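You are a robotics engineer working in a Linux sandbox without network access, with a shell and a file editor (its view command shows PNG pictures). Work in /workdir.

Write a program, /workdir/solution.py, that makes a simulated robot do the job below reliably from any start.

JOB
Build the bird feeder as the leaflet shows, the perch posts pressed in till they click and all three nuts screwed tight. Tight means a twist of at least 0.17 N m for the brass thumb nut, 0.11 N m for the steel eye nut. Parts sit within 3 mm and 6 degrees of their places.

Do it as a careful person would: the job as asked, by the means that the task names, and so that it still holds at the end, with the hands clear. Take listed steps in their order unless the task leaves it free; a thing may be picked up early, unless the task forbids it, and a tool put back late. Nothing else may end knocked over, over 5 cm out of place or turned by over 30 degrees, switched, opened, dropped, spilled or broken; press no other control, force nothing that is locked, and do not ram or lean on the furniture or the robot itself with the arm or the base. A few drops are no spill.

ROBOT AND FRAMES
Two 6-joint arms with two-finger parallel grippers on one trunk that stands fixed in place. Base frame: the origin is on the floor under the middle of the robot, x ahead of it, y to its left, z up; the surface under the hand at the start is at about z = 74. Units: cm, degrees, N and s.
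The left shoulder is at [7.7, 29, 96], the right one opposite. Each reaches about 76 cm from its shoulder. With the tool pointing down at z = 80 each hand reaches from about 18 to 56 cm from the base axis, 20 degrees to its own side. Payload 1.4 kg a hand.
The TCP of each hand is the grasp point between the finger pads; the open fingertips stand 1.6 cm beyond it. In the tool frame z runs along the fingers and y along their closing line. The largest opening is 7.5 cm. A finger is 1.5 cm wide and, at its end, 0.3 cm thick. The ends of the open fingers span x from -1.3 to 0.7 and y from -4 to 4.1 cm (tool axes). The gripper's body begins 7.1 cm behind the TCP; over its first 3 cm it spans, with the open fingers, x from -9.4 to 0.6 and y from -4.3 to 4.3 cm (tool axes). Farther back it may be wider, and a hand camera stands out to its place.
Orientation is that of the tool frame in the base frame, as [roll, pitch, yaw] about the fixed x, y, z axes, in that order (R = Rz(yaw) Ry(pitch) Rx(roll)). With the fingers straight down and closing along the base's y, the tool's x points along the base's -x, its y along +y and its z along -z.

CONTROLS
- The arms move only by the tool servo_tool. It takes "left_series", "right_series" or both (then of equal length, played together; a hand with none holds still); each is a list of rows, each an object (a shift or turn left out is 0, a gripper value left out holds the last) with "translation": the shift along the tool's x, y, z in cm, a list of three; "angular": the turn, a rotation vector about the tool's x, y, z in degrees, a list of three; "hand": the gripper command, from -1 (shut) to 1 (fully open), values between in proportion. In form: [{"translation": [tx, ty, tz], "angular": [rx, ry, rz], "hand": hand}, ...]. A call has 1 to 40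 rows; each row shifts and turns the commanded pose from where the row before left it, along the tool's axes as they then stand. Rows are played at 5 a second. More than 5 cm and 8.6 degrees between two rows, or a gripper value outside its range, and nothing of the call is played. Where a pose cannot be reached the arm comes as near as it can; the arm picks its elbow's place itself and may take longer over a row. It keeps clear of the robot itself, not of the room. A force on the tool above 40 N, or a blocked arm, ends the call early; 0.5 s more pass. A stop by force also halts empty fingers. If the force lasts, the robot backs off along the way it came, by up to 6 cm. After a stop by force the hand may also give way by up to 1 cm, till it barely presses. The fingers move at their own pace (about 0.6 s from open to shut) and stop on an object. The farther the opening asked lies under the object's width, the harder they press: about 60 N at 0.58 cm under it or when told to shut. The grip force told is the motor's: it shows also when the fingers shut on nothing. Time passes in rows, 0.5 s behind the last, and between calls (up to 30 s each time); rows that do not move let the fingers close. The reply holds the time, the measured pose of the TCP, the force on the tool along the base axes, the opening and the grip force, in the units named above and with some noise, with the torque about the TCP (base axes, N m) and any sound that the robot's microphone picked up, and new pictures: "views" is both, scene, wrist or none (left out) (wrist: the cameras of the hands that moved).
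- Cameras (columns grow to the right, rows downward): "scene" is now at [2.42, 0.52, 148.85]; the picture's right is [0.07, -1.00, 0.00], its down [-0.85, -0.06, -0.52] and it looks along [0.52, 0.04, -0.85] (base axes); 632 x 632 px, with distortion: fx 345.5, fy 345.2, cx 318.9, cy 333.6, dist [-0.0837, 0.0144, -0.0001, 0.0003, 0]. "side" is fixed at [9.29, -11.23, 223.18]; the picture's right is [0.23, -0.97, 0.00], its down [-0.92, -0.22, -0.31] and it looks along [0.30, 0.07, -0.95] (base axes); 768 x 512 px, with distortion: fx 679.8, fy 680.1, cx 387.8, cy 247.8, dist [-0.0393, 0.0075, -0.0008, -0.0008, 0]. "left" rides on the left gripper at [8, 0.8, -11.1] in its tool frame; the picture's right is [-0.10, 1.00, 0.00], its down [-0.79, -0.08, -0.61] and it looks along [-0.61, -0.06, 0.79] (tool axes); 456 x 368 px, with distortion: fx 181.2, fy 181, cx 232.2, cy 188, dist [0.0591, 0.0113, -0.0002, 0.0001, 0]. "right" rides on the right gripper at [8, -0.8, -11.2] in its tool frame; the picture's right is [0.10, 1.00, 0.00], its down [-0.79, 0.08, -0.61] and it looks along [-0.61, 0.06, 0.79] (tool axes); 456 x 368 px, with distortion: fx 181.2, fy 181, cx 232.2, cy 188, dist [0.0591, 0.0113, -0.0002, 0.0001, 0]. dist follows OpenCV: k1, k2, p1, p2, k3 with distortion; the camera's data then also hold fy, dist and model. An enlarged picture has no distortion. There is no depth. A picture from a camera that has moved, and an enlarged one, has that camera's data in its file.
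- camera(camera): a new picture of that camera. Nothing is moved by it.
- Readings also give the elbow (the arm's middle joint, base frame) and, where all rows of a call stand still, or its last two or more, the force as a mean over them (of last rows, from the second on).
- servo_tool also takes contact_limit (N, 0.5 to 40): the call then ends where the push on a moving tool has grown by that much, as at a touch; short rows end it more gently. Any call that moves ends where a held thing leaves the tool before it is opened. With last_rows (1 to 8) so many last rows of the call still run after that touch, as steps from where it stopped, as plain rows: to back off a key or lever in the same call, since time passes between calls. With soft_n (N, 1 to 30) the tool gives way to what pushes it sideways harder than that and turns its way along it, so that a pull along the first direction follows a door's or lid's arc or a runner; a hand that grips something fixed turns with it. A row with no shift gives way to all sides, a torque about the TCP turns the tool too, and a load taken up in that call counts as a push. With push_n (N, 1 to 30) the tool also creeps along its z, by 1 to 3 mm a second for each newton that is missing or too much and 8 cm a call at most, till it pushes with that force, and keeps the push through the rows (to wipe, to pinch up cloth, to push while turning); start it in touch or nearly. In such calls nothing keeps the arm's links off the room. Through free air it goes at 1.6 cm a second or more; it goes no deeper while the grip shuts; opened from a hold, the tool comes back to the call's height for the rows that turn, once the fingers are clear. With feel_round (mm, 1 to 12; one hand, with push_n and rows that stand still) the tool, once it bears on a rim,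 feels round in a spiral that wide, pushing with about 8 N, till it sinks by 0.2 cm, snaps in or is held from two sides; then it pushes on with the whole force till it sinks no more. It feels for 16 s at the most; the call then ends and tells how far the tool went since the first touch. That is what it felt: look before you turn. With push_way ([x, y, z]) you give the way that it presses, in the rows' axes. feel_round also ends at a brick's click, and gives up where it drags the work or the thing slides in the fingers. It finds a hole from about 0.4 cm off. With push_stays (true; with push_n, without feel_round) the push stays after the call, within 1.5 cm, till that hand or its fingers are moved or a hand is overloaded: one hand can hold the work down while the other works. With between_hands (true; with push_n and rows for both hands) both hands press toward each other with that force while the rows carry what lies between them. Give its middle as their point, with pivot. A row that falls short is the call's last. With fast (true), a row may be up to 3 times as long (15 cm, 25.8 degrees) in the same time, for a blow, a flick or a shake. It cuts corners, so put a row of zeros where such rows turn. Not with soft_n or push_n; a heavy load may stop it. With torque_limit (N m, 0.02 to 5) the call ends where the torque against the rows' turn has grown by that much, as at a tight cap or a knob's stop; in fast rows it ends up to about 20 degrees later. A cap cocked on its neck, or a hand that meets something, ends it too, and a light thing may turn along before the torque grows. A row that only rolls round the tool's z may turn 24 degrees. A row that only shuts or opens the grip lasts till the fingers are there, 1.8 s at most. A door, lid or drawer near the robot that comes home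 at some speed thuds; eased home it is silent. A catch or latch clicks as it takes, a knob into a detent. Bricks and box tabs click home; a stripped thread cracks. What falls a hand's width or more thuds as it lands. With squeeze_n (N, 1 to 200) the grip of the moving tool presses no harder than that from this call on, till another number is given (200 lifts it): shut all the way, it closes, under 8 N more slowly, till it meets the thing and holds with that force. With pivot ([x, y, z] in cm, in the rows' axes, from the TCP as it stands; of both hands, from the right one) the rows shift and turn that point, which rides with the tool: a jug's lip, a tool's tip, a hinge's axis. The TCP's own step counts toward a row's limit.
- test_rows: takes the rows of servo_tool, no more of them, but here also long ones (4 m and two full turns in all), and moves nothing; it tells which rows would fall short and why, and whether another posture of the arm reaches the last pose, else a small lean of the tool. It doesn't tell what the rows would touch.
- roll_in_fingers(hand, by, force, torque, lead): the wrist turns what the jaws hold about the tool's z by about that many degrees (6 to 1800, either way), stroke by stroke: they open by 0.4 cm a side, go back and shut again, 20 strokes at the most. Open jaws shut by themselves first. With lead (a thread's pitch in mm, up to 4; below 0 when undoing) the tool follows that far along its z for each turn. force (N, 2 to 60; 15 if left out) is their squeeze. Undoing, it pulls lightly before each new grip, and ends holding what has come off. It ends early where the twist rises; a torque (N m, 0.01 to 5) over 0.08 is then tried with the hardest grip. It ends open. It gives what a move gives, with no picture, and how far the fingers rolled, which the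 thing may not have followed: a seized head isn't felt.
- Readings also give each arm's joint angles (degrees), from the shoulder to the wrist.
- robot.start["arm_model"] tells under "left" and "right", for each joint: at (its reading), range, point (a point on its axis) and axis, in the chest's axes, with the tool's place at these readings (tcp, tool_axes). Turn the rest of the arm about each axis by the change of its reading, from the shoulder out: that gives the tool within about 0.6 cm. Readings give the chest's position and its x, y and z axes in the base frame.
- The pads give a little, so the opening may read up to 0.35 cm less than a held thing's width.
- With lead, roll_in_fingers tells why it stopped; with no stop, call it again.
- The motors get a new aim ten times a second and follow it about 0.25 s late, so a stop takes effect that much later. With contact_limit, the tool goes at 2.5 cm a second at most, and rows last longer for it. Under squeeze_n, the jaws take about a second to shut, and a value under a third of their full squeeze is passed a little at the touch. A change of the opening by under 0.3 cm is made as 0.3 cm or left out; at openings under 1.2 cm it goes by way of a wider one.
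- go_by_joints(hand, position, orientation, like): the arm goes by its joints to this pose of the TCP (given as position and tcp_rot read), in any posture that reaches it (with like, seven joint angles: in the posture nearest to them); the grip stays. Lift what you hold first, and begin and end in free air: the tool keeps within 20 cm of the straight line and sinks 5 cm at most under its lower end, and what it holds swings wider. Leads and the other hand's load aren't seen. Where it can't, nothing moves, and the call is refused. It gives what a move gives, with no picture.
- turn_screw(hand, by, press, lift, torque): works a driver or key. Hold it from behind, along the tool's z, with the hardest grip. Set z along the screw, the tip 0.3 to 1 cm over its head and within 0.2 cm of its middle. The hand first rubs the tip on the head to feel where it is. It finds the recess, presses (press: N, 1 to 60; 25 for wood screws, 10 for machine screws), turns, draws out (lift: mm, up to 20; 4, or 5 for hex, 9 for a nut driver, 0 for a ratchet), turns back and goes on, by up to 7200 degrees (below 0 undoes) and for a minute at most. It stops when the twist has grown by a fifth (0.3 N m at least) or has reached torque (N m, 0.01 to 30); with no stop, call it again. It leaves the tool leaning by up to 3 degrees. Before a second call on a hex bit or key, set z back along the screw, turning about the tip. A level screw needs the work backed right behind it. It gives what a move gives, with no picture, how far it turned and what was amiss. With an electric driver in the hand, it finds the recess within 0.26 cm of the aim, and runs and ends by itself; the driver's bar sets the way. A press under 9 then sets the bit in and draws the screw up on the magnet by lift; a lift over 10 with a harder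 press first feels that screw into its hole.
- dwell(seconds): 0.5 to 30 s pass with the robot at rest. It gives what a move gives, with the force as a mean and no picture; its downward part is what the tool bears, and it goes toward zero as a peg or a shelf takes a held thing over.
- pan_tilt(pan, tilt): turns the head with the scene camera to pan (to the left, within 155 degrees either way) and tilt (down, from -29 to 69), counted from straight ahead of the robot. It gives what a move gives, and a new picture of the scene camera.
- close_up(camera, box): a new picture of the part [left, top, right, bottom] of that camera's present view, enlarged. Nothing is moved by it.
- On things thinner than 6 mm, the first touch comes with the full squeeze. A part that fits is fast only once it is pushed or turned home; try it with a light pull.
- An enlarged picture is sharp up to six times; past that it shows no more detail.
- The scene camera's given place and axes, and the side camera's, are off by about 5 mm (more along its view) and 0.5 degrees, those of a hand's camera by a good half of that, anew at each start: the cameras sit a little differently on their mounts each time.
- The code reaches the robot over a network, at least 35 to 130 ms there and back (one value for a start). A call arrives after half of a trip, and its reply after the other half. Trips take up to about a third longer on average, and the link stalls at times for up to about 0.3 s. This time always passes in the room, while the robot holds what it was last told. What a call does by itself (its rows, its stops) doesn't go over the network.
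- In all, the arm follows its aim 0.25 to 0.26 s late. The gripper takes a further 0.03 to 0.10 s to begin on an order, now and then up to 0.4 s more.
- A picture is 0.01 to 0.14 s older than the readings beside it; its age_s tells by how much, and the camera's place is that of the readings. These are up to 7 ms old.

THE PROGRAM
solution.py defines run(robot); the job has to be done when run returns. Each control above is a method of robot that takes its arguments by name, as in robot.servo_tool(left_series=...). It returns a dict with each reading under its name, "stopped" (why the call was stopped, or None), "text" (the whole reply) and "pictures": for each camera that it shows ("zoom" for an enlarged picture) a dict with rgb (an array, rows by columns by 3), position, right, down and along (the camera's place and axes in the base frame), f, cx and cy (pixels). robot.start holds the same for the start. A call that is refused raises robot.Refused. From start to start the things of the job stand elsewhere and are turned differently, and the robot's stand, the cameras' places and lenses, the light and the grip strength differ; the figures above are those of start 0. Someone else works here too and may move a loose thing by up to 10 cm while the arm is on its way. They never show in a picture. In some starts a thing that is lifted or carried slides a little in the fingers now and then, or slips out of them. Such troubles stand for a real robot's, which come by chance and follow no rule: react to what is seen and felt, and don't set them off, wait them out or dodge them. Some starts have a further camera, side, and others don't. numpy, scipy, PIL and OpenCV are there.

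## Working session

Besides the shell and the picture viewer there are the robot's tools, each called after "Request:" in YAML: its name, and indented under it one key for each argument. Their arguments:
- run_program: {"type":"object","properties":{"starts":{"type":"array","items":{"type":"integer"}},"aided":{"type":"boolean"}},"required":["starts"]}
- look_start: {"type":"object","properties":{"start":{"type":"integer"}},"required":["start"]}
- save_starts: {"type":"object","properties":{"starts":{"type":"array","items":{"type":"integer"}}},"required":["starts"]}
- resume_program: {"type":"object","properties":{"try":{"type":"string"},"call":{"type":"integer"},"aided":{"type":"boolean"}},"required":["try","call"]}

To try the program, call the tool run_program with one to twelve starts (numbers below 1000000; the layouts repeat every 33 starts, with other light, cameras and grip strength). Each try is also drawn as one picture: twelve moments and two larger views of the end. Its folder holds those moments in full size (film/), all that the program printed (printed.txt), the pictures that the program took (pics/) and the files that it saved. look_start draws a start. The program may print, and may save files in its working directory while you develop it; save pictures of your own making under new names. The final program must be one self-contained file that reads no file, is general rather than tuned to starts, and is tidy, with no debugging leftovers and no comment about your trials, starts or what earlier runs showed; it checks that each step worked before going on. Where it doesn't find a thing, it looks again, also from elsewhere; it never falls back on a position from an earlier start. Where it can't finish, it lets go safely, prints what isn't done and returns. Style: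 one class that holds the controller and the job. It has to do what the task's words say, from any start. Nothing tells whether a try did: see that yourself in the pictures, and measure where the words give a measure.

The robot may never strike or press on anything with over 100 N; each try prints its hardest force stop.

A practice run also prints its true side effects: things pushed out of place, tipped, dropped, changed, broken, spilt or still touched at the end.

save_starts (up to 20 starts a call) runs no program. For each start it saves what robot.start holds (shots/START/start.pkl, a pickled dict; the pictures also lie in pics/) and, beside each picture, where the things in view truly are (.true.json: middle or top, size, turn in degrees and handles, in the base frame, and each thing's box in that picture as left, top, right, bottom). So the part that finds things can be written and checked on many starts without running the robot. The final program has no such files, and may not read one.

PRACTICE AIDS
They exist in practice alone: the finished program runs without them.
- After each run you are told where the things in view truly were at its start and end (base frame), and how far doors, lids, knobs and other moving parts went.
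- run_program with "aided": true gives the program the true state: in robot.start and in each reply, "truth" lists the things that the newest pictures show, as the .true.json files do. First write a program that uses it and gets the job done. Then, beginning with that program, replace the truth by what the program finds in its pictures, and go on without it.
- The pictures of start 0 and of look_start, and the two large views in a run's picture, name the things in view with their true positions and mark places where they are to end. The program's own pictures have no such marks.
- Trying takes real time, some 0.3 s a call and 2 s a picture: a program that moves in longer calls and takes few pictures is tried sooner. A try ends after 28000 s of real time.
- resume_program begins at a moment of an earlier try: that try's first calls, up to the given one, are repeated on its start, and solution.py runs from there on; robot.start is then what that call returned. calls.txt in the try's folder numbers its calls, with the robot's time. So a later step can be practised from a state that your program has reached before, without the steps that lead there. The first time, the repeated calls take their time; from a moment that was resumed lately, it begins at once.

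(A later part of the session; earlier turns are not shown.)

```bash
cd /workdir; cat src/00_head.py src/15_gripper.py
```

```text
"""Builds the bird feeder of the leaflet with two arms.

Every part has an edge model that is fitted to enlarged pictures.  One Kalman filter joins these
fits: it holds the poses of the parts and cameras and the errors of both arms' readings.  A planner
picks hand, grip and path for each part, and each step is checked by sight and touch.
Lengths are in cm, forces in N; angles are in degrees, but radians inside six-vectors.
"""
import collections
import contextlib
import itertools

import cv2
import numpy as np
from scipy.spatial import ConvexHull
from scipy.spatial.transform import Rotation

TABLE = 74.0
SIDE = {'left': 1, 'right': -1}
OTHER = {'left': 'right', 'right': 'left'}
JOINT_LOW = np.array([-148.0, -88, 2, -88, 2, -118])
JOINT_HIGH = np.array([173.0, 118, 175, 88, 178, 118])
UP = np.array([0.0, 0, 1])
DEG = np.pi / 180


# ---------------------------------------------------------------- poses

def unit(v):
    v = np.asarray(v, float)
    return v / (np.linalg.norm(v, axis=-1, keepdims=True) + 1e-12)


def shift(x=0.0, y=0.0, z=0.0):
    T = np.eye(4)
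    T[:3, 3] = x, y, z
    return T


def turn(axis, degrees):
    """Pose, or array of poses, turned about the axis 0, 1 or 2."""
    a = np.asarray(degrees, float) * DEG
    T = np.zeros(a.shape + (4, 4))
    i, j = (axis + 1) % 3, (axis + 2) % 3
    T[..., axis, axis] = T[..., 3, 3] = 1
    T[..., i, i] = T[..., j, j] = np.cos(a)
    T[..., j, i] = np.sin(a)
    T[..., i, j] = -np.sin(a)
    return T


def frame(R, p):
    T = np.eye(4)
    T[:3, :3], T[:3, 3] = R, p
    return T


def inv(T):
    return np.linalg.inv(T)


def apply(T, P):
    return np.asarray(P, float) @ T[:3, :3].T + T[:3, 3]


def step(d):
    """The pose that a six-vector (shift, rotation vector) stands for."""
    return frame(cv2.Rodrigues(np.array(d[3:], float))[0], d[:3])


def delta(A, B):
    """The six-vector from pose A to pose B, in A's axes."""
    D = inv(A) @ B
    return np.r_[D[:3, 3], Rotation.from_matrix(D[:3, :3]).as_rotvec()]


def apart(A, B):
    """Distance and angle between two poses."""
    d = delta(A, B)
    return np.linalg.norm(d[:3]), np.linalg.norm(d[3:]) / DEG


def adjoint(T):
    R = T[:3, :3]
    return np.block([[R, np.cross(T[:3, 3], R.T).T], [np.zeros((3, 3)), R]])


def spread(place, angle):
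    """Covariance of a six-vector from its standard deviations (one or three each)."""
    return np.diag(np.r_[np.ones(3) * place, np.ones(3) * angle * DEG] ** 2)


def level_spread(T, middle, place, yaw, height=0.04, lean=0.3):
    """Covariance, in its own axes, of a thing at T that may slide and turn on a level surface."""
    A = adjoint(frame(T[:3, :3].T, middle))
    return A @ spread((place, place, height), (lean, lean, yaw)) @ A.T


def heading(v):
    return np.arctan2(v[1], v[0]) / DEG


def tilt(T):
    return np.arccos(np.clip(T[2, 2], -1, 1)) / DEG


def straight(A, B, length=4.0, angle=7.0):
    """Poses on the straight way from A (left out) to B."""
    far, turned = apart(A, B)
    n = max(1, int(np.ceil(max(far / length, turned / angle))))
    d = delta(A, B)
    return [A @ step(d * k / n) for k in range(1, n + 1)]


def nearest_on(line, T):
    """The pose on a line of poses that is nearest to T."""
    dense = [line[0]] + [P for A, B in zip(line, line[1:]) for P in straight(A, B, 0.02, 0.3)]
    return min(dense, key=lambda P: np.linalg.norm(P[:3, 3] - T[:3, 3]) + np.linalg.norm(P[:3, :3] - T[:3, :3]))


def rows(start, way):
    """The servo's rows that lead through some poses."""
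    steps = [delta(A, B) for A, B in zip([start] + list(way), way)]
    return [dict(translation=d[:3].tolist(), angular=(d[3:] / DEG).tolist()) for d in steps]


# ---------------------------------------------------------------- the arm

def links(hand, q):
    """Frames of an arm's six links and of its tool, for one set of joint angles or many."""
    q, s = np.asarray(q, float), SIDE[hand]
    F = [shift(6, 30 * s, 96) @ turn(2, -s * q[..., 0])]
    F.append(F[-1] @ shift(2, 0, 0) @ turn(1, q[..., 1]))
    F.append(F[-1] @ shift(0, 0, 26.4) @ turn(1, q[..., 2]))
    F.append(F[-1] @ shift(-6, 0, 24.5) @ turn(1, q[..., 3]))
    F.append(F[-1] @ shift(0, 0, 7.4) @ turn(0, s * (90 - q[..., 4])))
    F.append(F[-1] @ turn(2, -s * q[..., 5]))
    F.append(F[-1] @ shift(4.39, 0, 16.63))
    return F


def joint_angles(hand, T):
    """Joint angles for one tool pose or many; nan beyond the arm's length."""
    s = SIDE[hand]
    wrist = (T @ [-4.39, 0, -16.63, 1])[..., :3] - [6, 30 * s, 96]
    swing = np.arctan2(wrist[..., 1], wrist[..., 0])
    local = turn(2, -swing / DEG) @ T
    pitch = (np.arctan2(local[..., 0, 2], local[..., 2, 2]) + 1) % (2 * np.pi) - 1
    side = np.arcsin(np.clip(-local[..., 1, 2], -1, 1))
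    out = np.hypot(wrist[..., 0], wrist[..., 1]) - 2 - 7.4 * np.sin(pitch)
    high = wrist[..., 2] - 7.4 * np.cos(pitch)
    upper, fore = 26.4, np.hypot(24.5, 6)
    cosine = (out ** 2 + high ** 2 - upper ** 2 - fore ** 2) / (2 * upper * fore)
    bend = np.arccos(np.where(np.abs(cosine) <= 1, cosine, np.nan))
    shoulder = np.arctan2(out, high) - np.arctan2(fore * np.sin(bend), upper + fore * np.cos(bend))
    elbow = bend + np.arctan2(6, 24.5)
    rest = turn(0, -side / DEG) @ turn(1, -pitch / DEG) @ local
    roll = np.arctan2(rest[..., 1, 0], rest[..., 0, 0])
    return np.stack([-s * swing, shoulder, elbow, pitch - shoulder - elbow,
                     np.pi / 2 - s * side, -s * roll], -1) / DEG


def joint_room(q):
    """Degrees left to the nearest joint stop or to the stretched elbow; negative beyond them."""
    low = np.maximum(JOINT_LOW, [-148, -88, 22, -88, 15, -118])
    high = np.minimum(JOINT_HIGH, [173, 118, 165, 88, 165, 118])
    return np.nan_to_num(np.minimum(q - low, high - q).min(-1), nan=-99)


def wrist_reach(q):
    """How far the wrist lies out from the shoulder's upright axis."""
    upper, fore, hand = (np.cumsum(q[..., 1:4], -1) * DEG).T
    return 2 + 26.4 * np.sin(upper) + 24.5 * np.sin(fore) - 6 * np.cos(fore) + 7.4 * np.sin(hand)


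def joint_twists(hand, F):
    """What one degree of each joint does, as columns of six-vectors in the base frame."""
    s = SIDE[hand]
    axes = [-s * F[0][:3, 2], F[1][:3, 1], F[2][:3, 1], F[3][:3, 1], -s * F[4][:3, 0], -s * F[5][:3, 2]]
    return np.array([np.r_[np.cross(f[:3, 3], a), a] for f, a in zip(F, axes)]).T * DEG


def joint_loads(hand, F):
    """Torque of the arm's own weight on each joint, N m."""
    twists, load = joint_twists(hand, F) / DEG, np.zeros(6)
    for link, middle, mass in ((1, (0, 0, 13), 1.3), (2, (-4, 0, 12), 0.9), (3, (0, 0, 5), 0.45),
                               (4, (0, 0, 2), 0.4), (5, (0, 0, 6), 0.7)):
        weight = -0.0981 * mass * UP
        load[:link + 1] += (np.r_[weight, np.cross(apply(F[link], middle), weight)] @ twists)[:link + 1]
    return load


# The finger's section, from its tip up: z, the x of its slanted edge, and its thickness.
FINGER = np.array([(1.6, -0.8, 0.29), (0.0, -2.0, 0.58), (-1.05, -2.9, 0.76), (-4.3, -5.8, 2.17), (-6.3, -7.0, 2.7)])
FINGER_FRONT = 0.6
SIGHT = unit([-8, 0, 12])   # from the hand's camera to the fingertips
FINGER_CORNERS = np.array([(x, y, z) for z, back, thick in FINGER for x in (FINGER_FRONT, back) for y in (0, thick)])
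FINGER_SOLIDS = {s: np.array([hull(np.array([(x, s * y, z) for z, back, thick in FINGER[k:k + 3]
                                             for x in (FINGER_FRONT, back) for y in (0, thick)])) for k in (0, 2)])
                 for s in (1, -1)}


def fingers_shape(width=7.5):
    """The outline of the fingers as the hand's camera sees it."""
    edges = []
    for s in (1, -1):
        pad = np.array([(0.5, 0, 1.6), (-0.75, 0, 1.55), (-3.28, 0, -2)]) + [0, s * width / 2, 0]
        back = np.array([(0.6, 0.29, 1.5), (0.57, 0.76, -1.05), (0.53, 2.17, -4.3)]) * [1, s, 1] + [0, s * width / 2, 0]
        for k in (0, 1):
            edges += line(pad[k], pad[k + 1], (0, -s, 0), (-k, 0.3 * s, 1), 0.15)
            edges += line(back[k], back[k + 1], (1, 0, 0), (-1, 0.3 * s, 0), 0.2)
        edges += line((0.6, s * (width / 2 + 0.06), 1.6), (0.6, s * (width / 2 + 0.22), 1.6), (1, 0, 0), UP, 0.04)
    return make_shape(edges, [box((-9.4, 0.6), (-4.3, 4.3), (-8.7, -7.1))])


def gripper_solids(width):
    """Fingers and their carriage in the tool frame, for what they hide."""
    reach = max(4.4, width / 2 + 2.7)
    return np.concatenate([moved_solids(shift(0, s * width / 2, 0), FINGER_SOLIDS[s]) for s in (1, -1)]
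                          + [[hull(box((-9.4, 0.7), (-reach, reach), (-8.8, -6.1)))]])


def finger_balls():
    """Both shut fingers as balls (x, y, z, radius) in the tool frame."""
    balls = []
    for z in (1.45, 0.9, 0.3, -0.4, -1.2, -2.1, -3.1, -4.2, -5.3):
        back, thick = (np.interp(-z, -FINGER[:, 0], FINGER[:, k]) for k in (1, 2))
        r = thick / 2
        for x in np.linspace(FINGER_FRONT - r, back + r, 3 + (z < 0) + (z < -1)):
            balls += [(x, s * r, z, r) for s in (1, -1)]
    return np.array(balls)


FINGER_BALLS = finger_balls()
CARRIAGE_BALLS = np.array([(x, y, -7.4, 1.2) for x in np.linspace(-8.3, -0.5, 6) for y in np.linspace(-3.2, 3.2, 6)])
MOTOR_BALLS = {hand: np.array([(-4.4, 0, z, 3.0) for z in (-10.5, -12.5, -14.5)] + [(-7.5, y, -10.0, 1.3) for y in (-0.7, 0.7)]
                              + [(x, s * 0.065 * (x + 4.4), -12.3, 0.55) for x in np.arange(-1, 8, 0.9)]
                              + [(8.65, s * 0.85, -11.9, 1.55)]) for hand, s in SIDE.items()}


def carried(T, balls, sideways=None):
    """Where some balls are at each of many poses, perhaps shifted along the poses' y."""
    P = balls[:, :3] @ T[:, :3, :3].transpose(0, 2, 1) + T[:, None, :3, 3]
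    return P if sideways is None else P + sideways[..., None] * T[:, None, :3, 1]


ARM_BALLS = {2: np.array([(0, 0, 0, 5.0)] + [(-6, 0, z, 4.2) for z in (5, 10, 15, 20)]),
             3: np.array([(0, 0, 0, 4.6), (-3.5, 0, 3, 3.8), (-5.5, 0, 7.4, 3.8), (-2, 0, 7.4, 3.8), (0.5, 0, 7.4, 3.4)]),
             1: np.array([(0, 0, 20, 4.6)])}

ARM_SOLIDS = {1: np.array([hull(box((-5, 5), (-5.5, 5.5), (-5, 32)))]),
              2: np.array([hull(box((-10.5, 4), (-5, 5), (-5, 29)))]),
              3: np.array([hull(box((-9.5, 4.5), (-4.5, 4.5), (-4.5, 11.5)))]),
              6: np.array([hull(box((-8.8, -1), (-3.4, 3.4), (-15, -8))), hull(box((-1, 10.3), (-2.2, 2.2), (-13.6, -10.3)))])}
PLATE = box((-20, 16.2), (-45, 45), (79.5, 86.2))    # the arms' mounting plate
PLATE_SOLID = np.array([hull(PLATE)])

ROBOT_BOXES = [PLATE + [0.6, 0, 0], box((-20, 6), (-9, 9), (86, 160))] + [box((0, 12), (24 * s, 36 * s), (86, 101)) for s in (1, -1)]
ROBOT_BOXES += [box((-50, 120), (68 * s, 90 * s), (0, 200)) for s in (1, -1)]    # the arms stay over the table
ARM_BOXES = [(1, box((-5, 5), (-5.5, 5.5), (-5, 32))), (2, box((-10.5, 4), (-5, 5), (-5, 29))),
             (3, box((-9.5, 4.5), (-4.5, 4.5), (-4.5, 11.5))), (6, box((-9.5, 10.3), (-6.5, 6.5), (-15, 1.6)))]
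SWEEP = np.array([0.8, 0.8, 0.6, 0.4, 0.3, 0.2])   # cm that a degree of each joint moves the hand, at most


def gaps(P, radii, obstacles):
    """For each row of ball centres, the least gap (up to 3 cm) to the table and to some obstacles."""
    least = np.minimum((P[..., 2] - radii).min(1) - TABLE, 3)
    low, high = (P - radii[:, None]).min(1) - 3, (P + radii[:, None]).max(1) + 3
    for a, b, planes in obstacles:
        rows = np.flatnonzero((low < b).all(1) & (high > a).all(1))
        if len(rows):
            near = np.maximum(a - P[rows], P[rows] - b).max(2) - radii
            i, j = np.nonzero(near < least[rows, None])
            depth = (P[rows[i], j] @ planes[:, :3].T + planes[:, 3]).max(1) - radii[j]
            np.minimum.at(least, rows[i], np.maximum(depth, near[i, j]))
    return least


def gaps_between(outlines, other, ways=np.zeros((1, 2))):
    """The gaps in plan between convex outlines and another one; the outlines may be swept along some ways."""
    D = circle(1, corners=360).T
    return ((other @ D).min(0) - (outlines @ D).max(-2) - np.maximum(ways @ D, 0)).max(-1)


def branch(node):
    while node:
        yield node[0]
        node = node[1]


def shortened(path, is_free, rng):
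    """Cuts corners off a path wherever the cut is free."""
    for _ in range(14):
        if len(path) > 2:
            i, j = sorted(rng.choice(len(path) - 1, 2, replace=False))
            a, b = (path[k] + (path[k + 1] - path[k]) * rng.random() for k in (i, j))
            if is_free(a, b):
                path = path[:i + 1] + [a, b] + path[j + 1:]
    for i in range(len(path) - 2, 0, -1):
        if is_free(path[i - 1], path[i + 1]):
            del path[i]
    return path
```

```bash
cd /workdir; cat src/10_shapes.py src/27_grips.py
```

```text
# ---------------------------------------------------------------- shapes
# A shape has edges, which pictures are fitted to, and convex solids, which hide and block things.
# An edge sample is: point, tangent, the normals of its two faces, and a radius if it is instead
# the axis of a round body, whose outline then lies that far to one side.

def circle(radius, centre=(0, 0), corners=24):
    a = np.arange(corners) * 2 * np.pi / corners
    return np.c_[np.cos(a), np.sin(a)] * radius + centre


def rectangle(a, b, radius=0.0, centre=(0, 0)):
    corners = []
    for k, (sx, sy) in enumerate(((1, 1), (-1, 1), (-1, -1), (1, -1))):
        for t in (90 * k + np.linspace(0, 90, 4 if radius else 1)) * DEG:
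            corners.append([sx * (a - radius) + radius * np.cos(t), sy * (b - radius) + radius * np.sin(t)])
    return np.array(corners) + centre


def extrude(outline, low, high):
    return np.array([[*p, z] for p in outline for z in (low, high)], float)


def box(x, y, z):
    return np.array(list(itertools.product(x, y, z)), float)


def hull(points, count=14):
    """The main planes round some points, as rows (outward normal, offset)."""
    H = ConvexHull(points)
    a, b, c = points[H.simplices.T]
    planes = []
    for e in H.equations[np.argsort(-np.linalg.norm(np.cross(b - a, c - a), axis=1))]:
        if not any(e[:3] @ p[:3] > 0.97 for p in planes):
            planes.append(np.r_[e[:3], -(points @ e[:3]).max()])
    return np.array((planes + [planes[0]] * count)[:count])


def moved_solids(T, solids, grow=0.0):
    normals = solids[..., :3] @ T[:3, :3].T
    return np.concatenate([normals, (solids[..., 3] - normals @ T[:3, 3] - grow)[..., None]], -1)


def line(a, b, face1, face2, gap, radius=0.0):
    a, b = np.asarray(a, float), np.asarray(b, float)
    n = max(1, int(round(np.linalg.norm(b - a) / gap)))
    return [np.r_[a + (b - a) * t, unit(b - a), unit(face1), unit(face2), radius] for t in (np.arange(n) + 0.5) / n]


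def rim(outline, z, gap, up=1, hole=False):
    """The edge round a top face (a bottom face with up = -1) or round a hole in it."""
    return [e for a, b in zip(outline, np.roll(outline, -1, 0))
            for e in line([*a, z], [*b, z], up * UP, np.array([b[1] - a[1], a[0] - b[0], 0]) * (-1 if hole else 1), gap)]


def prism(outline, low, high, gap, bottom=True):
    outline = np.asarray(outline, float)
    sides = np.roll(outline, -1, 0) - outline
    faces = unit(np.c_[sides[:, 1], -sides[:, 0], np.zeros(len(sides))])
    edges = rim(outline, high, gap) + (rim(outline, low, gap, -1) if bottom else [])
    for k, p in enumerate(outline):
        if faces[k] @ faces[k - 1] < 0.85:
            edges += line([*p, low], [*p, high], faces[k - 1], faces[k], gap)
    return edges


def tube(a, b, radius, gap):
    return line(a, b, np.zeros(3), np.zeros(3), gap, radius) + line(a, b, np.zeros(3), np.zeros(3), gap, -radius)


def moved_edges(T, edges):
    E = np.array(edges)
    return list(np.c_[apply(T, E[:, :3]), (E[:, 3:12].reshape(-1, 3) @ T[:3, :3].T).reshape(-1, 9), E[:, 12]])


def make_shape(edges, solids, colour=None, shrink=0.06):
    """Solids are given by their corners; they hide their own edges only from `shrink` inside on."""
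    solids = [np.asarray(s, float) for s in solids]
    edges = np.array(edges)
    corners = np.vstack(solids)
    return dict(edges=edges, solids=np.array([hull(s) for s in solids]), pieces=solids, corners=corners, colour=colour,
                shrink=shrink, middle=(corners.min(0) + corners.max(0)) / 2, size=np.ptp(corners, axis=0),
                bounds=np.array([box(*zip(s.min(0), s.max(0))) for s in solids]))


ALONG_X = frame([[0, 0, 1], [1, 0, 0], [0, 1, 0]], np.zeros(3))   # turns a y-z profile into a bar along x


def floor_shape(top=1.7, rod=7.4):
    z = top - 0.07
    edges = prism(rectangle(15, 9.5, 1.2), 0, top, 0.5) + rim(rectangle(5.81, 2.08), z, 0.5, hole=True)
    for s in (1, -1):
        for hole in (rectangle(5.81, 2.12, 0, (0, 4.9 * s)), rectangle(0.98, 4.57, 0, (rod * s, 0)),
                     circle(2.18, (11.8 * s, 0)), circle(0.52, (10 * s, 8.2), 12), circle(0.52, (10 * s, -8.2), 12)):
            edges += rim(hole, z, 0.5, hole=True)
    return make_shape(edges, [extrude(rectangle(15, 9.5, 1.2), 0, top)], 'wood', 0.15)


def pan_shape(a=5.7, b=1.98, high=1.8, corner=0.42):
    walls = [box((-a, a), (s * b, s * (b - 0.1)), (0, high)) for s in (1, -1)]
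    walls += [box((s * a, s * (a - 0.1)), (-b, b), (0, high)) for s in (1, -1)]
    return make_shape(prism(rectangle(a, b, corner), 0, high, 0.3),
                      walls + [box((-a, a), (-b, b), (0, 0.12))], 'steel', 0.03)


def wedge_shape(a=5.7, b=1.97, side=1.74, high=3.6):
    profile = [(-b, 0), (b, 0), (b, side), (0, high), (-b, side)]
    return make_shape(moved_edges(ALONG_X, prism(profile, -a, a, 0.3)),
                      [apply(ALONG_X, extrude(profile, -a, a))], 'pale')


def lathe(profile, gap, corners):
    """Edges of a round body from its profile (radius, z), which runs upward with the body on its left."""
    profile, edges = np.array(profile, float), []
    sides = unit(np.diff(profile, axis=0))
    faces = sides[:, ::-1] * [1, -1]
    for (r, low), (R, high) in zip(profile[:-1], profile[1:]):
        if r == R:
            edges += tube((0, 0, low), (0, 0, high), r, gap)
    for (r, z), before, after in zip(profile[1:-1], faces[:-1], faces[1:]):
        if before[0] * after[1] - before[1] * after[0] > 0.6:
            edges += [np.r_[r * c, z, -c[1], c[0], 0, before[0] * c, before[1], after[0] * c, after[1], 0]
                      for c in circle(1, corners=corners)]
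    return edges


def drums(*pieces):
    return [extrude(circle(r, corners=12), low, high) for r, low, high in pieces]


def post_shape(foot=0.495, body=0.797, pin=0.395, low=0.76, high=2.77, top=4.05, bevel=0.06):
    profile = [(0, 0), (foot - bevel, 0), (foot, bevel), (foot, low), (body, low), (body, high), (pin, high),
               (pin, top - bevel), (pin - bevel, top), (0, top)]
    return make_shape(lathe(profile, 0.12, 20), drums((foot, 0, low), (body, low, high), (pin, high, top)), 'green')


def rod_shape(radius=0.3, thread=14.97, top=16.9, bevel=0.11):
    profile = [(0, thread), (radius, thread), (radius, top - bevel), (radius - bevel, top), (0, top)]
    return make_shape(lathe(profile, 0.08, 12), drums((radius, 1.7, top)), 'steel', 0.08)


def cup_shape(foot=2.06, outer=2.41, inner=2.1, low=1.0, ledge=1.7, high=3.0):
    edges = lathe([(0, 0), (foot, 0), (foot, low), (outer, ledge), (outer, high), (0, high)], 0.15, 48)
    return make_shape(edges + rim(circle(inner, corners=36), high, 1, hole=True),
                      drums((foot, 0, ledge), (outer, ledge, high)), 'blue', 0.1)


def thumb_shape(hub=0.9, outer=1.23, low=0.48, high=1.38, hole=0.33):
    edges = lathe([(0, 0), (hub, 0), (hub, low), (outer, low), (outer, high), (0, high)], 0.15, 36)
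    return make_shape(edges + rim(circle(hole, corners=16), high, 1, hole=True),
                      drums((hub, 0, low), (outer, low, high)), 'brass')


def eye_shape(collar=1.0, high=1.11, centre=2.69, ring=1.28, wire=0.33, hole=0.33):
    points = np.insert(circle(ring, (0, centre)), 1, 0, 1)
    edges = lathe([(0, 0), (collar, 0), (collar, high), (0, high)], 0.15, 28) + rim(circle(hole, corners=10), 0, 1, -1, True)
    for a, b in zip(points, np.roll(points, -1, 0)):
        edges += tube(a, b, wire, 1)
    ball = wire * np.vstack([np.eye(3), -np.eye(3), unit(box((-1, 1), (-1, 1), (-1, 1)))])
    solids = [np.vstack([points[k] + ball, points[(k + 3) % 24] + ball]) for k in range(0, 24, 3)]
    return make_shape(edges, solids + drums((collar, 0, high)), 'steel', 0.1)


def strip_shape(a, b, high, corner, holes, radius, colour, stud=None, sunk=0.07):
    """A flat bar with holes along it and perhaps a stud (radius, top) in its middle."""
    edges, solids = prism(rectangle(a, b, corner), 0, high, 0.3), [extrude(rectangle(a, b, corner), 0, high)]
    for x in holes:
        edges += rim(circle(radius, (x, 0), 16), high - sunk, 0.2, hole=True)
    if stud:
        edges += tube((0, 0, high), (0, 0, stud[1]), stud[0], 0.2)
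        solids.append(extrude(circle(stud[0], corners=8), high, stud[1]))
    return make_shape(edges, solids, colour, 0.1)


def rail_shape(a=11.3, b=0.9, high=0.97, corner=0.4, hole=10.0, radius=0.45):
    return strip_shape(a, b, high, corner, (hole, -hole), radius, 'pale')


def bar_shape(a=9.0, b=0.99, high=0.79, corner=0.4, hole=7.4, radius=0.365, stud=0.29, top=1.6):
    return strip_shape(a, b, high, corner, (hole, -hole), radius, 'steel', (stud, top))


def holder_shape(a=8.0, b=1.7, high=1.38, corner=0.4, pitch=4.2, radius=0.585):
    return strip_shape(a, b, high, corner, pitch * np.array([-1.5, -0.5, 0.5, 1.5]), radius, 'drab')


def end_shape(a=0.895, b=4.47, eave=10.42, high=12.5, ridge=1.18, groove=3.39, wide=0.21, deep=0.54, stop=3.0, bore=0.355):
    """Its two grooves face +x."""
    profile = [(-b, 0), (b, 0), (b, eave), (ridge, high), (-ridge, high), (-b, eave)]
    edges = moved_edges(ALONG_X, prism(profile, -a, a, 0.4)) + rim(circle(bore, corners=12), high - 0.05, 0.2, hole=True)
    for y, s in itertools.product((groove, -groove), (1, -1)):
        lip, slope = y + s * wide, (high - eave) / (b - ridge)
        mouth = (a, lip, eave + slope * (b - abs(lip)))
        edges += line((a, lip, stop), mouth, (1, 0, 0), (0, -s, 0), 0.4)
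        edges += line(mouth, np.add(mouth, (-deep, 0, 0)), (0, slope * np.sign(y), 1), (0, -s, 0), 0.14)
    return make_shape(edges, [apply(ALONG_X, extrude(profile, -a, a))], 'wood', 0.1)


def pane_shape(a=6.9, b=0.15, high=7.6):
    return make_shape(prism(rectangle(a, b), 0, high, 0.3), [box((-a, a), (-b, b), (0, high))], 'glass', 0.04)


def roof_shape(a=10.5, b=7.2, ridge=1.2, top=5.5, under=3.7, thick=0.79, hole=7.4, radius=0.36):
    beam = [(-ridge, under), (ridge, under), (ridge, top), (-ridge, top)]
    slope = np.array([(ridge, under), (b, 0), (b, thick), (ridge, under + thick)])
    edges, solids = prism(beam, -a, a, 0.4), [extrude(beam, -a, a)]
    for profile in (slope, slope[::-1] * [-1, 1]):
        edges += prism(profile, -a, a, 0.5)
        solids.append(extrude(profile, -a, a))
    edges = moved_edges(ALONG_X, edges)
    for x in (hole, -hole):
        edges += rim(circle(radius, (x, 0), 16), top - 0.05, 0.2, hole=True)
    return make_shape(edges, [apply(ALONG_X, s) for s in solids], 'green', 0.08)


def rack_shape(a=12.46, b=5.41, high=1.98, corner=0.58):
    return make_shape(prism(rectangle(a, b, corner), 0, high, 0.4), [extrude(rectangle(a, b, corner), 0, high)], 'drab')


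def leaflet_shape(a=21.1, slant=30.3, lean=32):
    """The leaflet on its stand; it faces -x and its lower edge lies on the y axis."""
    sheet = turn(1, lean) @ ALONG_X
    edges = rim(rectangle(a, slant / 2, 0, (0, slant / 2)), 0, 0.6, -1)
    corners = apply(sheet, box((-a, a), (0, slant), (0,)))
    return make_shape(moved_edges(sheet, edges), [np.vstack([corners, corners * [1, 1, 0]])], 'paper', 0.3)


SHAPES = dict(floor=floor_shape(), pan=pan_shape(), wedge=wedge_shape(), post=post_shape(), rail=rail_shape(),
              cup=cup_shape(), end=end_shape(), pane=pane_shape(), roof=roof_shape(), bar=bar_shape(),
              thumb=thumb_shape(), eye=eye_shape(), rack=rack_shape(), holder=holder_shape(), leaflet=leaflet_shape(),
              rod=rod_shape())
ROUND = ('post', 'cup', 'thumb', 'rod')
NUTS = ('thumb', 'eye')
for _kind, _shape in SHAPES.items():
    _shape['headings'] = 1 if _kind in ROUND else dict(end=360, leaflet=70).get(_kind, 180)

# The ways in which a kind can rest, as turns about its x and y; the first is how it is laid out.
RESTS = dict(pan=[(0, 0), (180, 0), (90, 0)], wedge=[(0, 0), (137, 0), (90, 0)], post=[(90, 0), (0, 0), (180, 0)],
             rail=[(0, 0), (90, 0)], cup=[(0, 0), (180, 0), (90, 0)], pane=[(0, 0), (90, 0)],
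             end=[(0, 0), (0, 90), (0, -90), (90, 0)], roof=[(0, 0), (142, 0)], bar=[(0, 0), (131, 0), (90, 0)],
             thumb=[(0, 0), (180, 0), (90, 0)], eye=[(101, 0), (0, 0)])

# Mean and spread of each material's tones, counted from the table's.
COLOURS = dict(wood=((-0.15, 0.85, 0.0), (0.45, 0.25, 0.11)), pale=((0.05, 0.36, 0.05), (0.45, 0.16, 0.08)),
               brass=((0.1, 0.9, 0.28), (0.5, 0.35, 0.13)), drab=((-0.35, 0.2, 0.0), (0.5, 0.12, 0.06)),
               green=((-0.4, -0.1, 0.48), (0.45, 0.16, 0.2)), blue=((-0.5, -0.9, 0.0), (0.5, 0.35, 0.15)),
               glass=((0.0, -0.22, 0.07), (0.4, 0.14, 0.07)), steel=((0.15, -0.1, 0.0), (0.6, 0.13, 0.07)),
               paper=((0.2, -0.05, 0.0), (0.4, 0.15, 0.08)))


def kind(name):
    return name.split()[0]


def rests(name):
    """The poses of a thing that rests on z = 0 with its middle over the origin."""
    shape, poses = SHAPES[kind(name)], []
    for roll, pitch in RESTS.get(kind(name), [(0, 0)]):
        T = turn(1, pitch) @ turn(0, roll) @ shift(*-shape['middle'])
        poses.append(shift(0, 0, -apply(T, shape['corners'])[:, 2].min()) @ T)
    return poses


# ---------------------------------------------------------------- grips and places

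def along(offsets, z, width, penalty):
    return [((u * s, 0, z), 1, width, penalty * u) for u in offsets for s in ((1, -1) if u else (1,))]


# Where each kind may be pinched: point, closing axis, width, and how much worse that is than the best.
GRIPS = dict(pan=along((0, 2, 3.5, 4.7), 1.45, 3.96, 0.1) + [((u, 0, 1.3), 0, 0.15, 1.6) for u in (5.63, -5.63)]
             + [((0, v, 1.3), 1, 0.15, 2.0) for v in (1.91, -1.91)],
             wedge=along((0, 2, 3.5, 4.7), 1.35, 3.94, 0.12),
             post=[((0, 0, z), 0, 1.59, 0) for z in (1.75, 2.1)] + [((0, 0, 2.03), 2, 4.05, 0.6)],
             rail=along((0, 2.5, 5), 0.6, 1.8, 0.15), cup=[((0, 0, 2.35), 0, 4.82, 0)],
             roof=along((0, 2, 4.5), 5.15, 2.4, 0.5), bar=along((0, 2.5, 4.5), 0.5, 1.98, 0.15),
             end=[((0, 0, 11.3), 0, 1.79, 0)] + [((0, y, 10), 0, 1.79, 0.2) for y in (2.6, -2.6)],
             pane=along((0, 2.5, 4.5), 6.8, 0.3, 0.12), thumb=[((0, 0, 0.95), 0, 2.46, 0)],
             eye=[((0, 0, 3.2), 1, 0.66, 0), ((0, 0, 2.69), 0, 3.22, 0.3), ((0, 0, 0.6), 0, 2.0, 0.5), ((0, 0, 2.15), 2, 4.3, 1.5)],
             holder=along((0, 2, 4), 0.8, 3.4, 0.1), rack=[((u, 0, 1.3), 0, 0.86, 0) for u in (12.03, -12.03)],
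             floor=[((0, v, 1.35), 1, 2.48, 0) for v in (8.26, -8.26)] + [((u, 0, 1.35), 0, 1.05, 0) for u in (14.48, -14.48)])
HOLLOW = dict(floor=0.97, rack=0.6)    # how high the bottoms of their recesses are
# For turning a nut: the fingers' opening, the height of their pinch, and the twist (N m) to end with.
WRENCH = dict(thumb=(3.3, 1.1, 0.26), eye=(4.3, 2.8, 0.19))
PITCH = 0.1

# Points of the pads (x, z) that may take the pinch, the best first, and what each costs.
PAD = np.array([(-0.1, 0.2), (-0.1, 0.5), (-0.1, 0.8), (0.2, 0.8), (-0.5, 0.8), (-0.1, 1.05), (0.2, 1.05), (-0.45, 1.05),
                (-0.1, 1.25), (0.25, 1.25), (-0.45, 1.25), (0.35, 1.38)])
PAD_COST = 0.8 * PAD[:, 1] + 0.5 * np.abs(PAD[:, 0] + 0.1) + 3 * np.maximum(PAD[:, 1] - 1.1, 0)


def fitting(poses, keep_above, rises, x=0.0, y=0.0):
    return Fitting(poses, keep_above, rises, np.unique([(x, y, 0), (-x, -y, 0)], axis=0))


# For each kind, in the leaflet's order: its places on the floor, the height on the part that fingers must stay above there,
# the heights above the place at which it meets a hole, rod or groove, and its points that meet them.
Fitting = collections.namedtuple('Fitting', 'poses keep_above rises feet')
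PLACES = dict(wedge=fitting([shift(0, 0, 0.97)], 0.8, [0.73], 5.7),
              pan=fitting([shift(0, v, 0.97) for v in (4.9, -4.9)], 0.8, [0.73], 5.7),
              post=fitting([shift(u, v, 0.97) for u in (10, -10) for v in (8.2, -8.2)], 0.78, [0.73]),
              rail=fitting([shift(0, v, 3.74) for v in (8.2, -8.2)], 0, [1.28], 10),
              cup=fitting([shift(u, 0, 0.97) for u in (11.8, -11.8)], 0.8, [0.73]),
              end=fitting([turn(2, a) @ shift(-7.4, 0, 0.97) for a in (0, 180)], 1.4, [15.93, 0.73], 0, 4.4),
              pane=fitting([shift(0, v, 3.97) for v in (3.39, -3.39)], 1.4, [8.0], 6.9),
              roof=fitting([shift(0, 0, 9.77)], 4.45, [3.43], 7.4), bar=fitting([shift(0, 0, 15.27)], 0, [1.63], 7.4),
              thumb=fitting([shift(u, 0, 16.06) for u in (7.4, -7.4)], 0.3, [0.84]), eye=fitting([shift(0, 0, 16.06)], 0, [0.8]))


def alike(name):
    """The turns that leave a thing looking the same."""
    return turn(2, np.arange(0, 360, 15 if kind(name) in ROUND else SHAPES[kind(name)]['headings']))


def grasps(name, planes):
    """Tool poses in a part's frame, each as deep as some planes (normal, height) under the fingers allow;
    with their widths and costs."""
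    found = []
    for point, axis, width, cost in GRIPS[kind(name)]:
        y, z = np.eye(3)[axis], -np.eye(3)[2 if axis < 2 else 0]
        sides = turn(0, [0, 180]) if axis == 2 else alike(name) if kind(name) in ROUND else turn(2, [0, 180])
        G = (shift(*point) @ sides @ frame(np.c_[np.cross(y, z), y, z], np.zeros(3)))[:, None] @ turn(1, np.arange(0, 360, 5))
        G = G.reshape(-1, 1, 4, 4) @ np.array([shift(-x, 0, -z) for x, z in PAD])
        fine = np.ones(G.shape[:2], bool)
        for normal, height in planes:
            lowest = (carried(G.reshape(-1, 4, 4), FINGER_CORNERS * [1, 0, 1]) @ normal).min(1).reshape(fine.shape)
            fine &= (lowest > height + 0.13) & (G[..., :3, 2] @ normal < -0.4) & (np.abs(G[..., :3, 1] @ normal) < 0.13)
        costs = np.where(fine, cost + PAD_COST, np.inf)
        found += [(g[c.argmin()], width, c.min()) for g, c in zip(G, costs) if c.min() < np.inf]
    return [np.array(column) for column in zip(*found)] or [np.zeros((0, 4, 4)), np.zeros(0), np.zeros(0)]


def slanted(T, widths, pinch_height, skews, tips):
    """Tool poses turned about the vertical and tipped sideways against their grasps, which a light part
    follows as the fingers shut; with the openings that they need and their costs."""
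    skew, tip = (a.ravel() for a in np.meshgrid(skews, tips))
    facing = turn(2, heading(T[:, :3, 1].T) - 90)
    facing[:, :3, 3] = carried(T, np.array([[0, 0, 1.0]]))[:, 0]
    S = facing[:, None] @ turn(2, skew) @ turn(0, tip) @ (inv(facing) @ T)[:, None]
    a, b = np.abs(skew) * DEG, np.abs(tip) * DEG
    openings = np.minimum(widths[:, None] / np.cos(a) / np.cos(b) + 2.0 * np.tan(a) + 1.1, 7.5)
    lowest = (S[..., 2, :3] @ (FINGER_CORNERS * [1, 0, 1]).T).min(-1) + S[..., 2, 3]
    rise = np.maximum(TABLE + 0.12 - lowest + np.abs(S[..., 2, 1]) * (openings / 2 + 0.3), 0) * (b > 0)
    S[..., 2, 3] += rise
    catches = (b == 0) | (lowest + rise < pinch_height - 0.15)
    return S, openings, np.where(catches, 3.5 * a + 8 * b + (a + b > 0), np.inf)


def run_lengths(fine):
    """For each entry along the last axis, how many entries in a row are true from it backward, round the end."""
    return np.cumprod([np.roll(fine, k, -1) for k in range(fine.shape[-1])], 0).sum(0)


def ground_under(T, height=TABLE):
    """A level plane of the room as (normal, height) in the frame of a thing at T."""
    return T[2, :3], height - T[2, 3]
```

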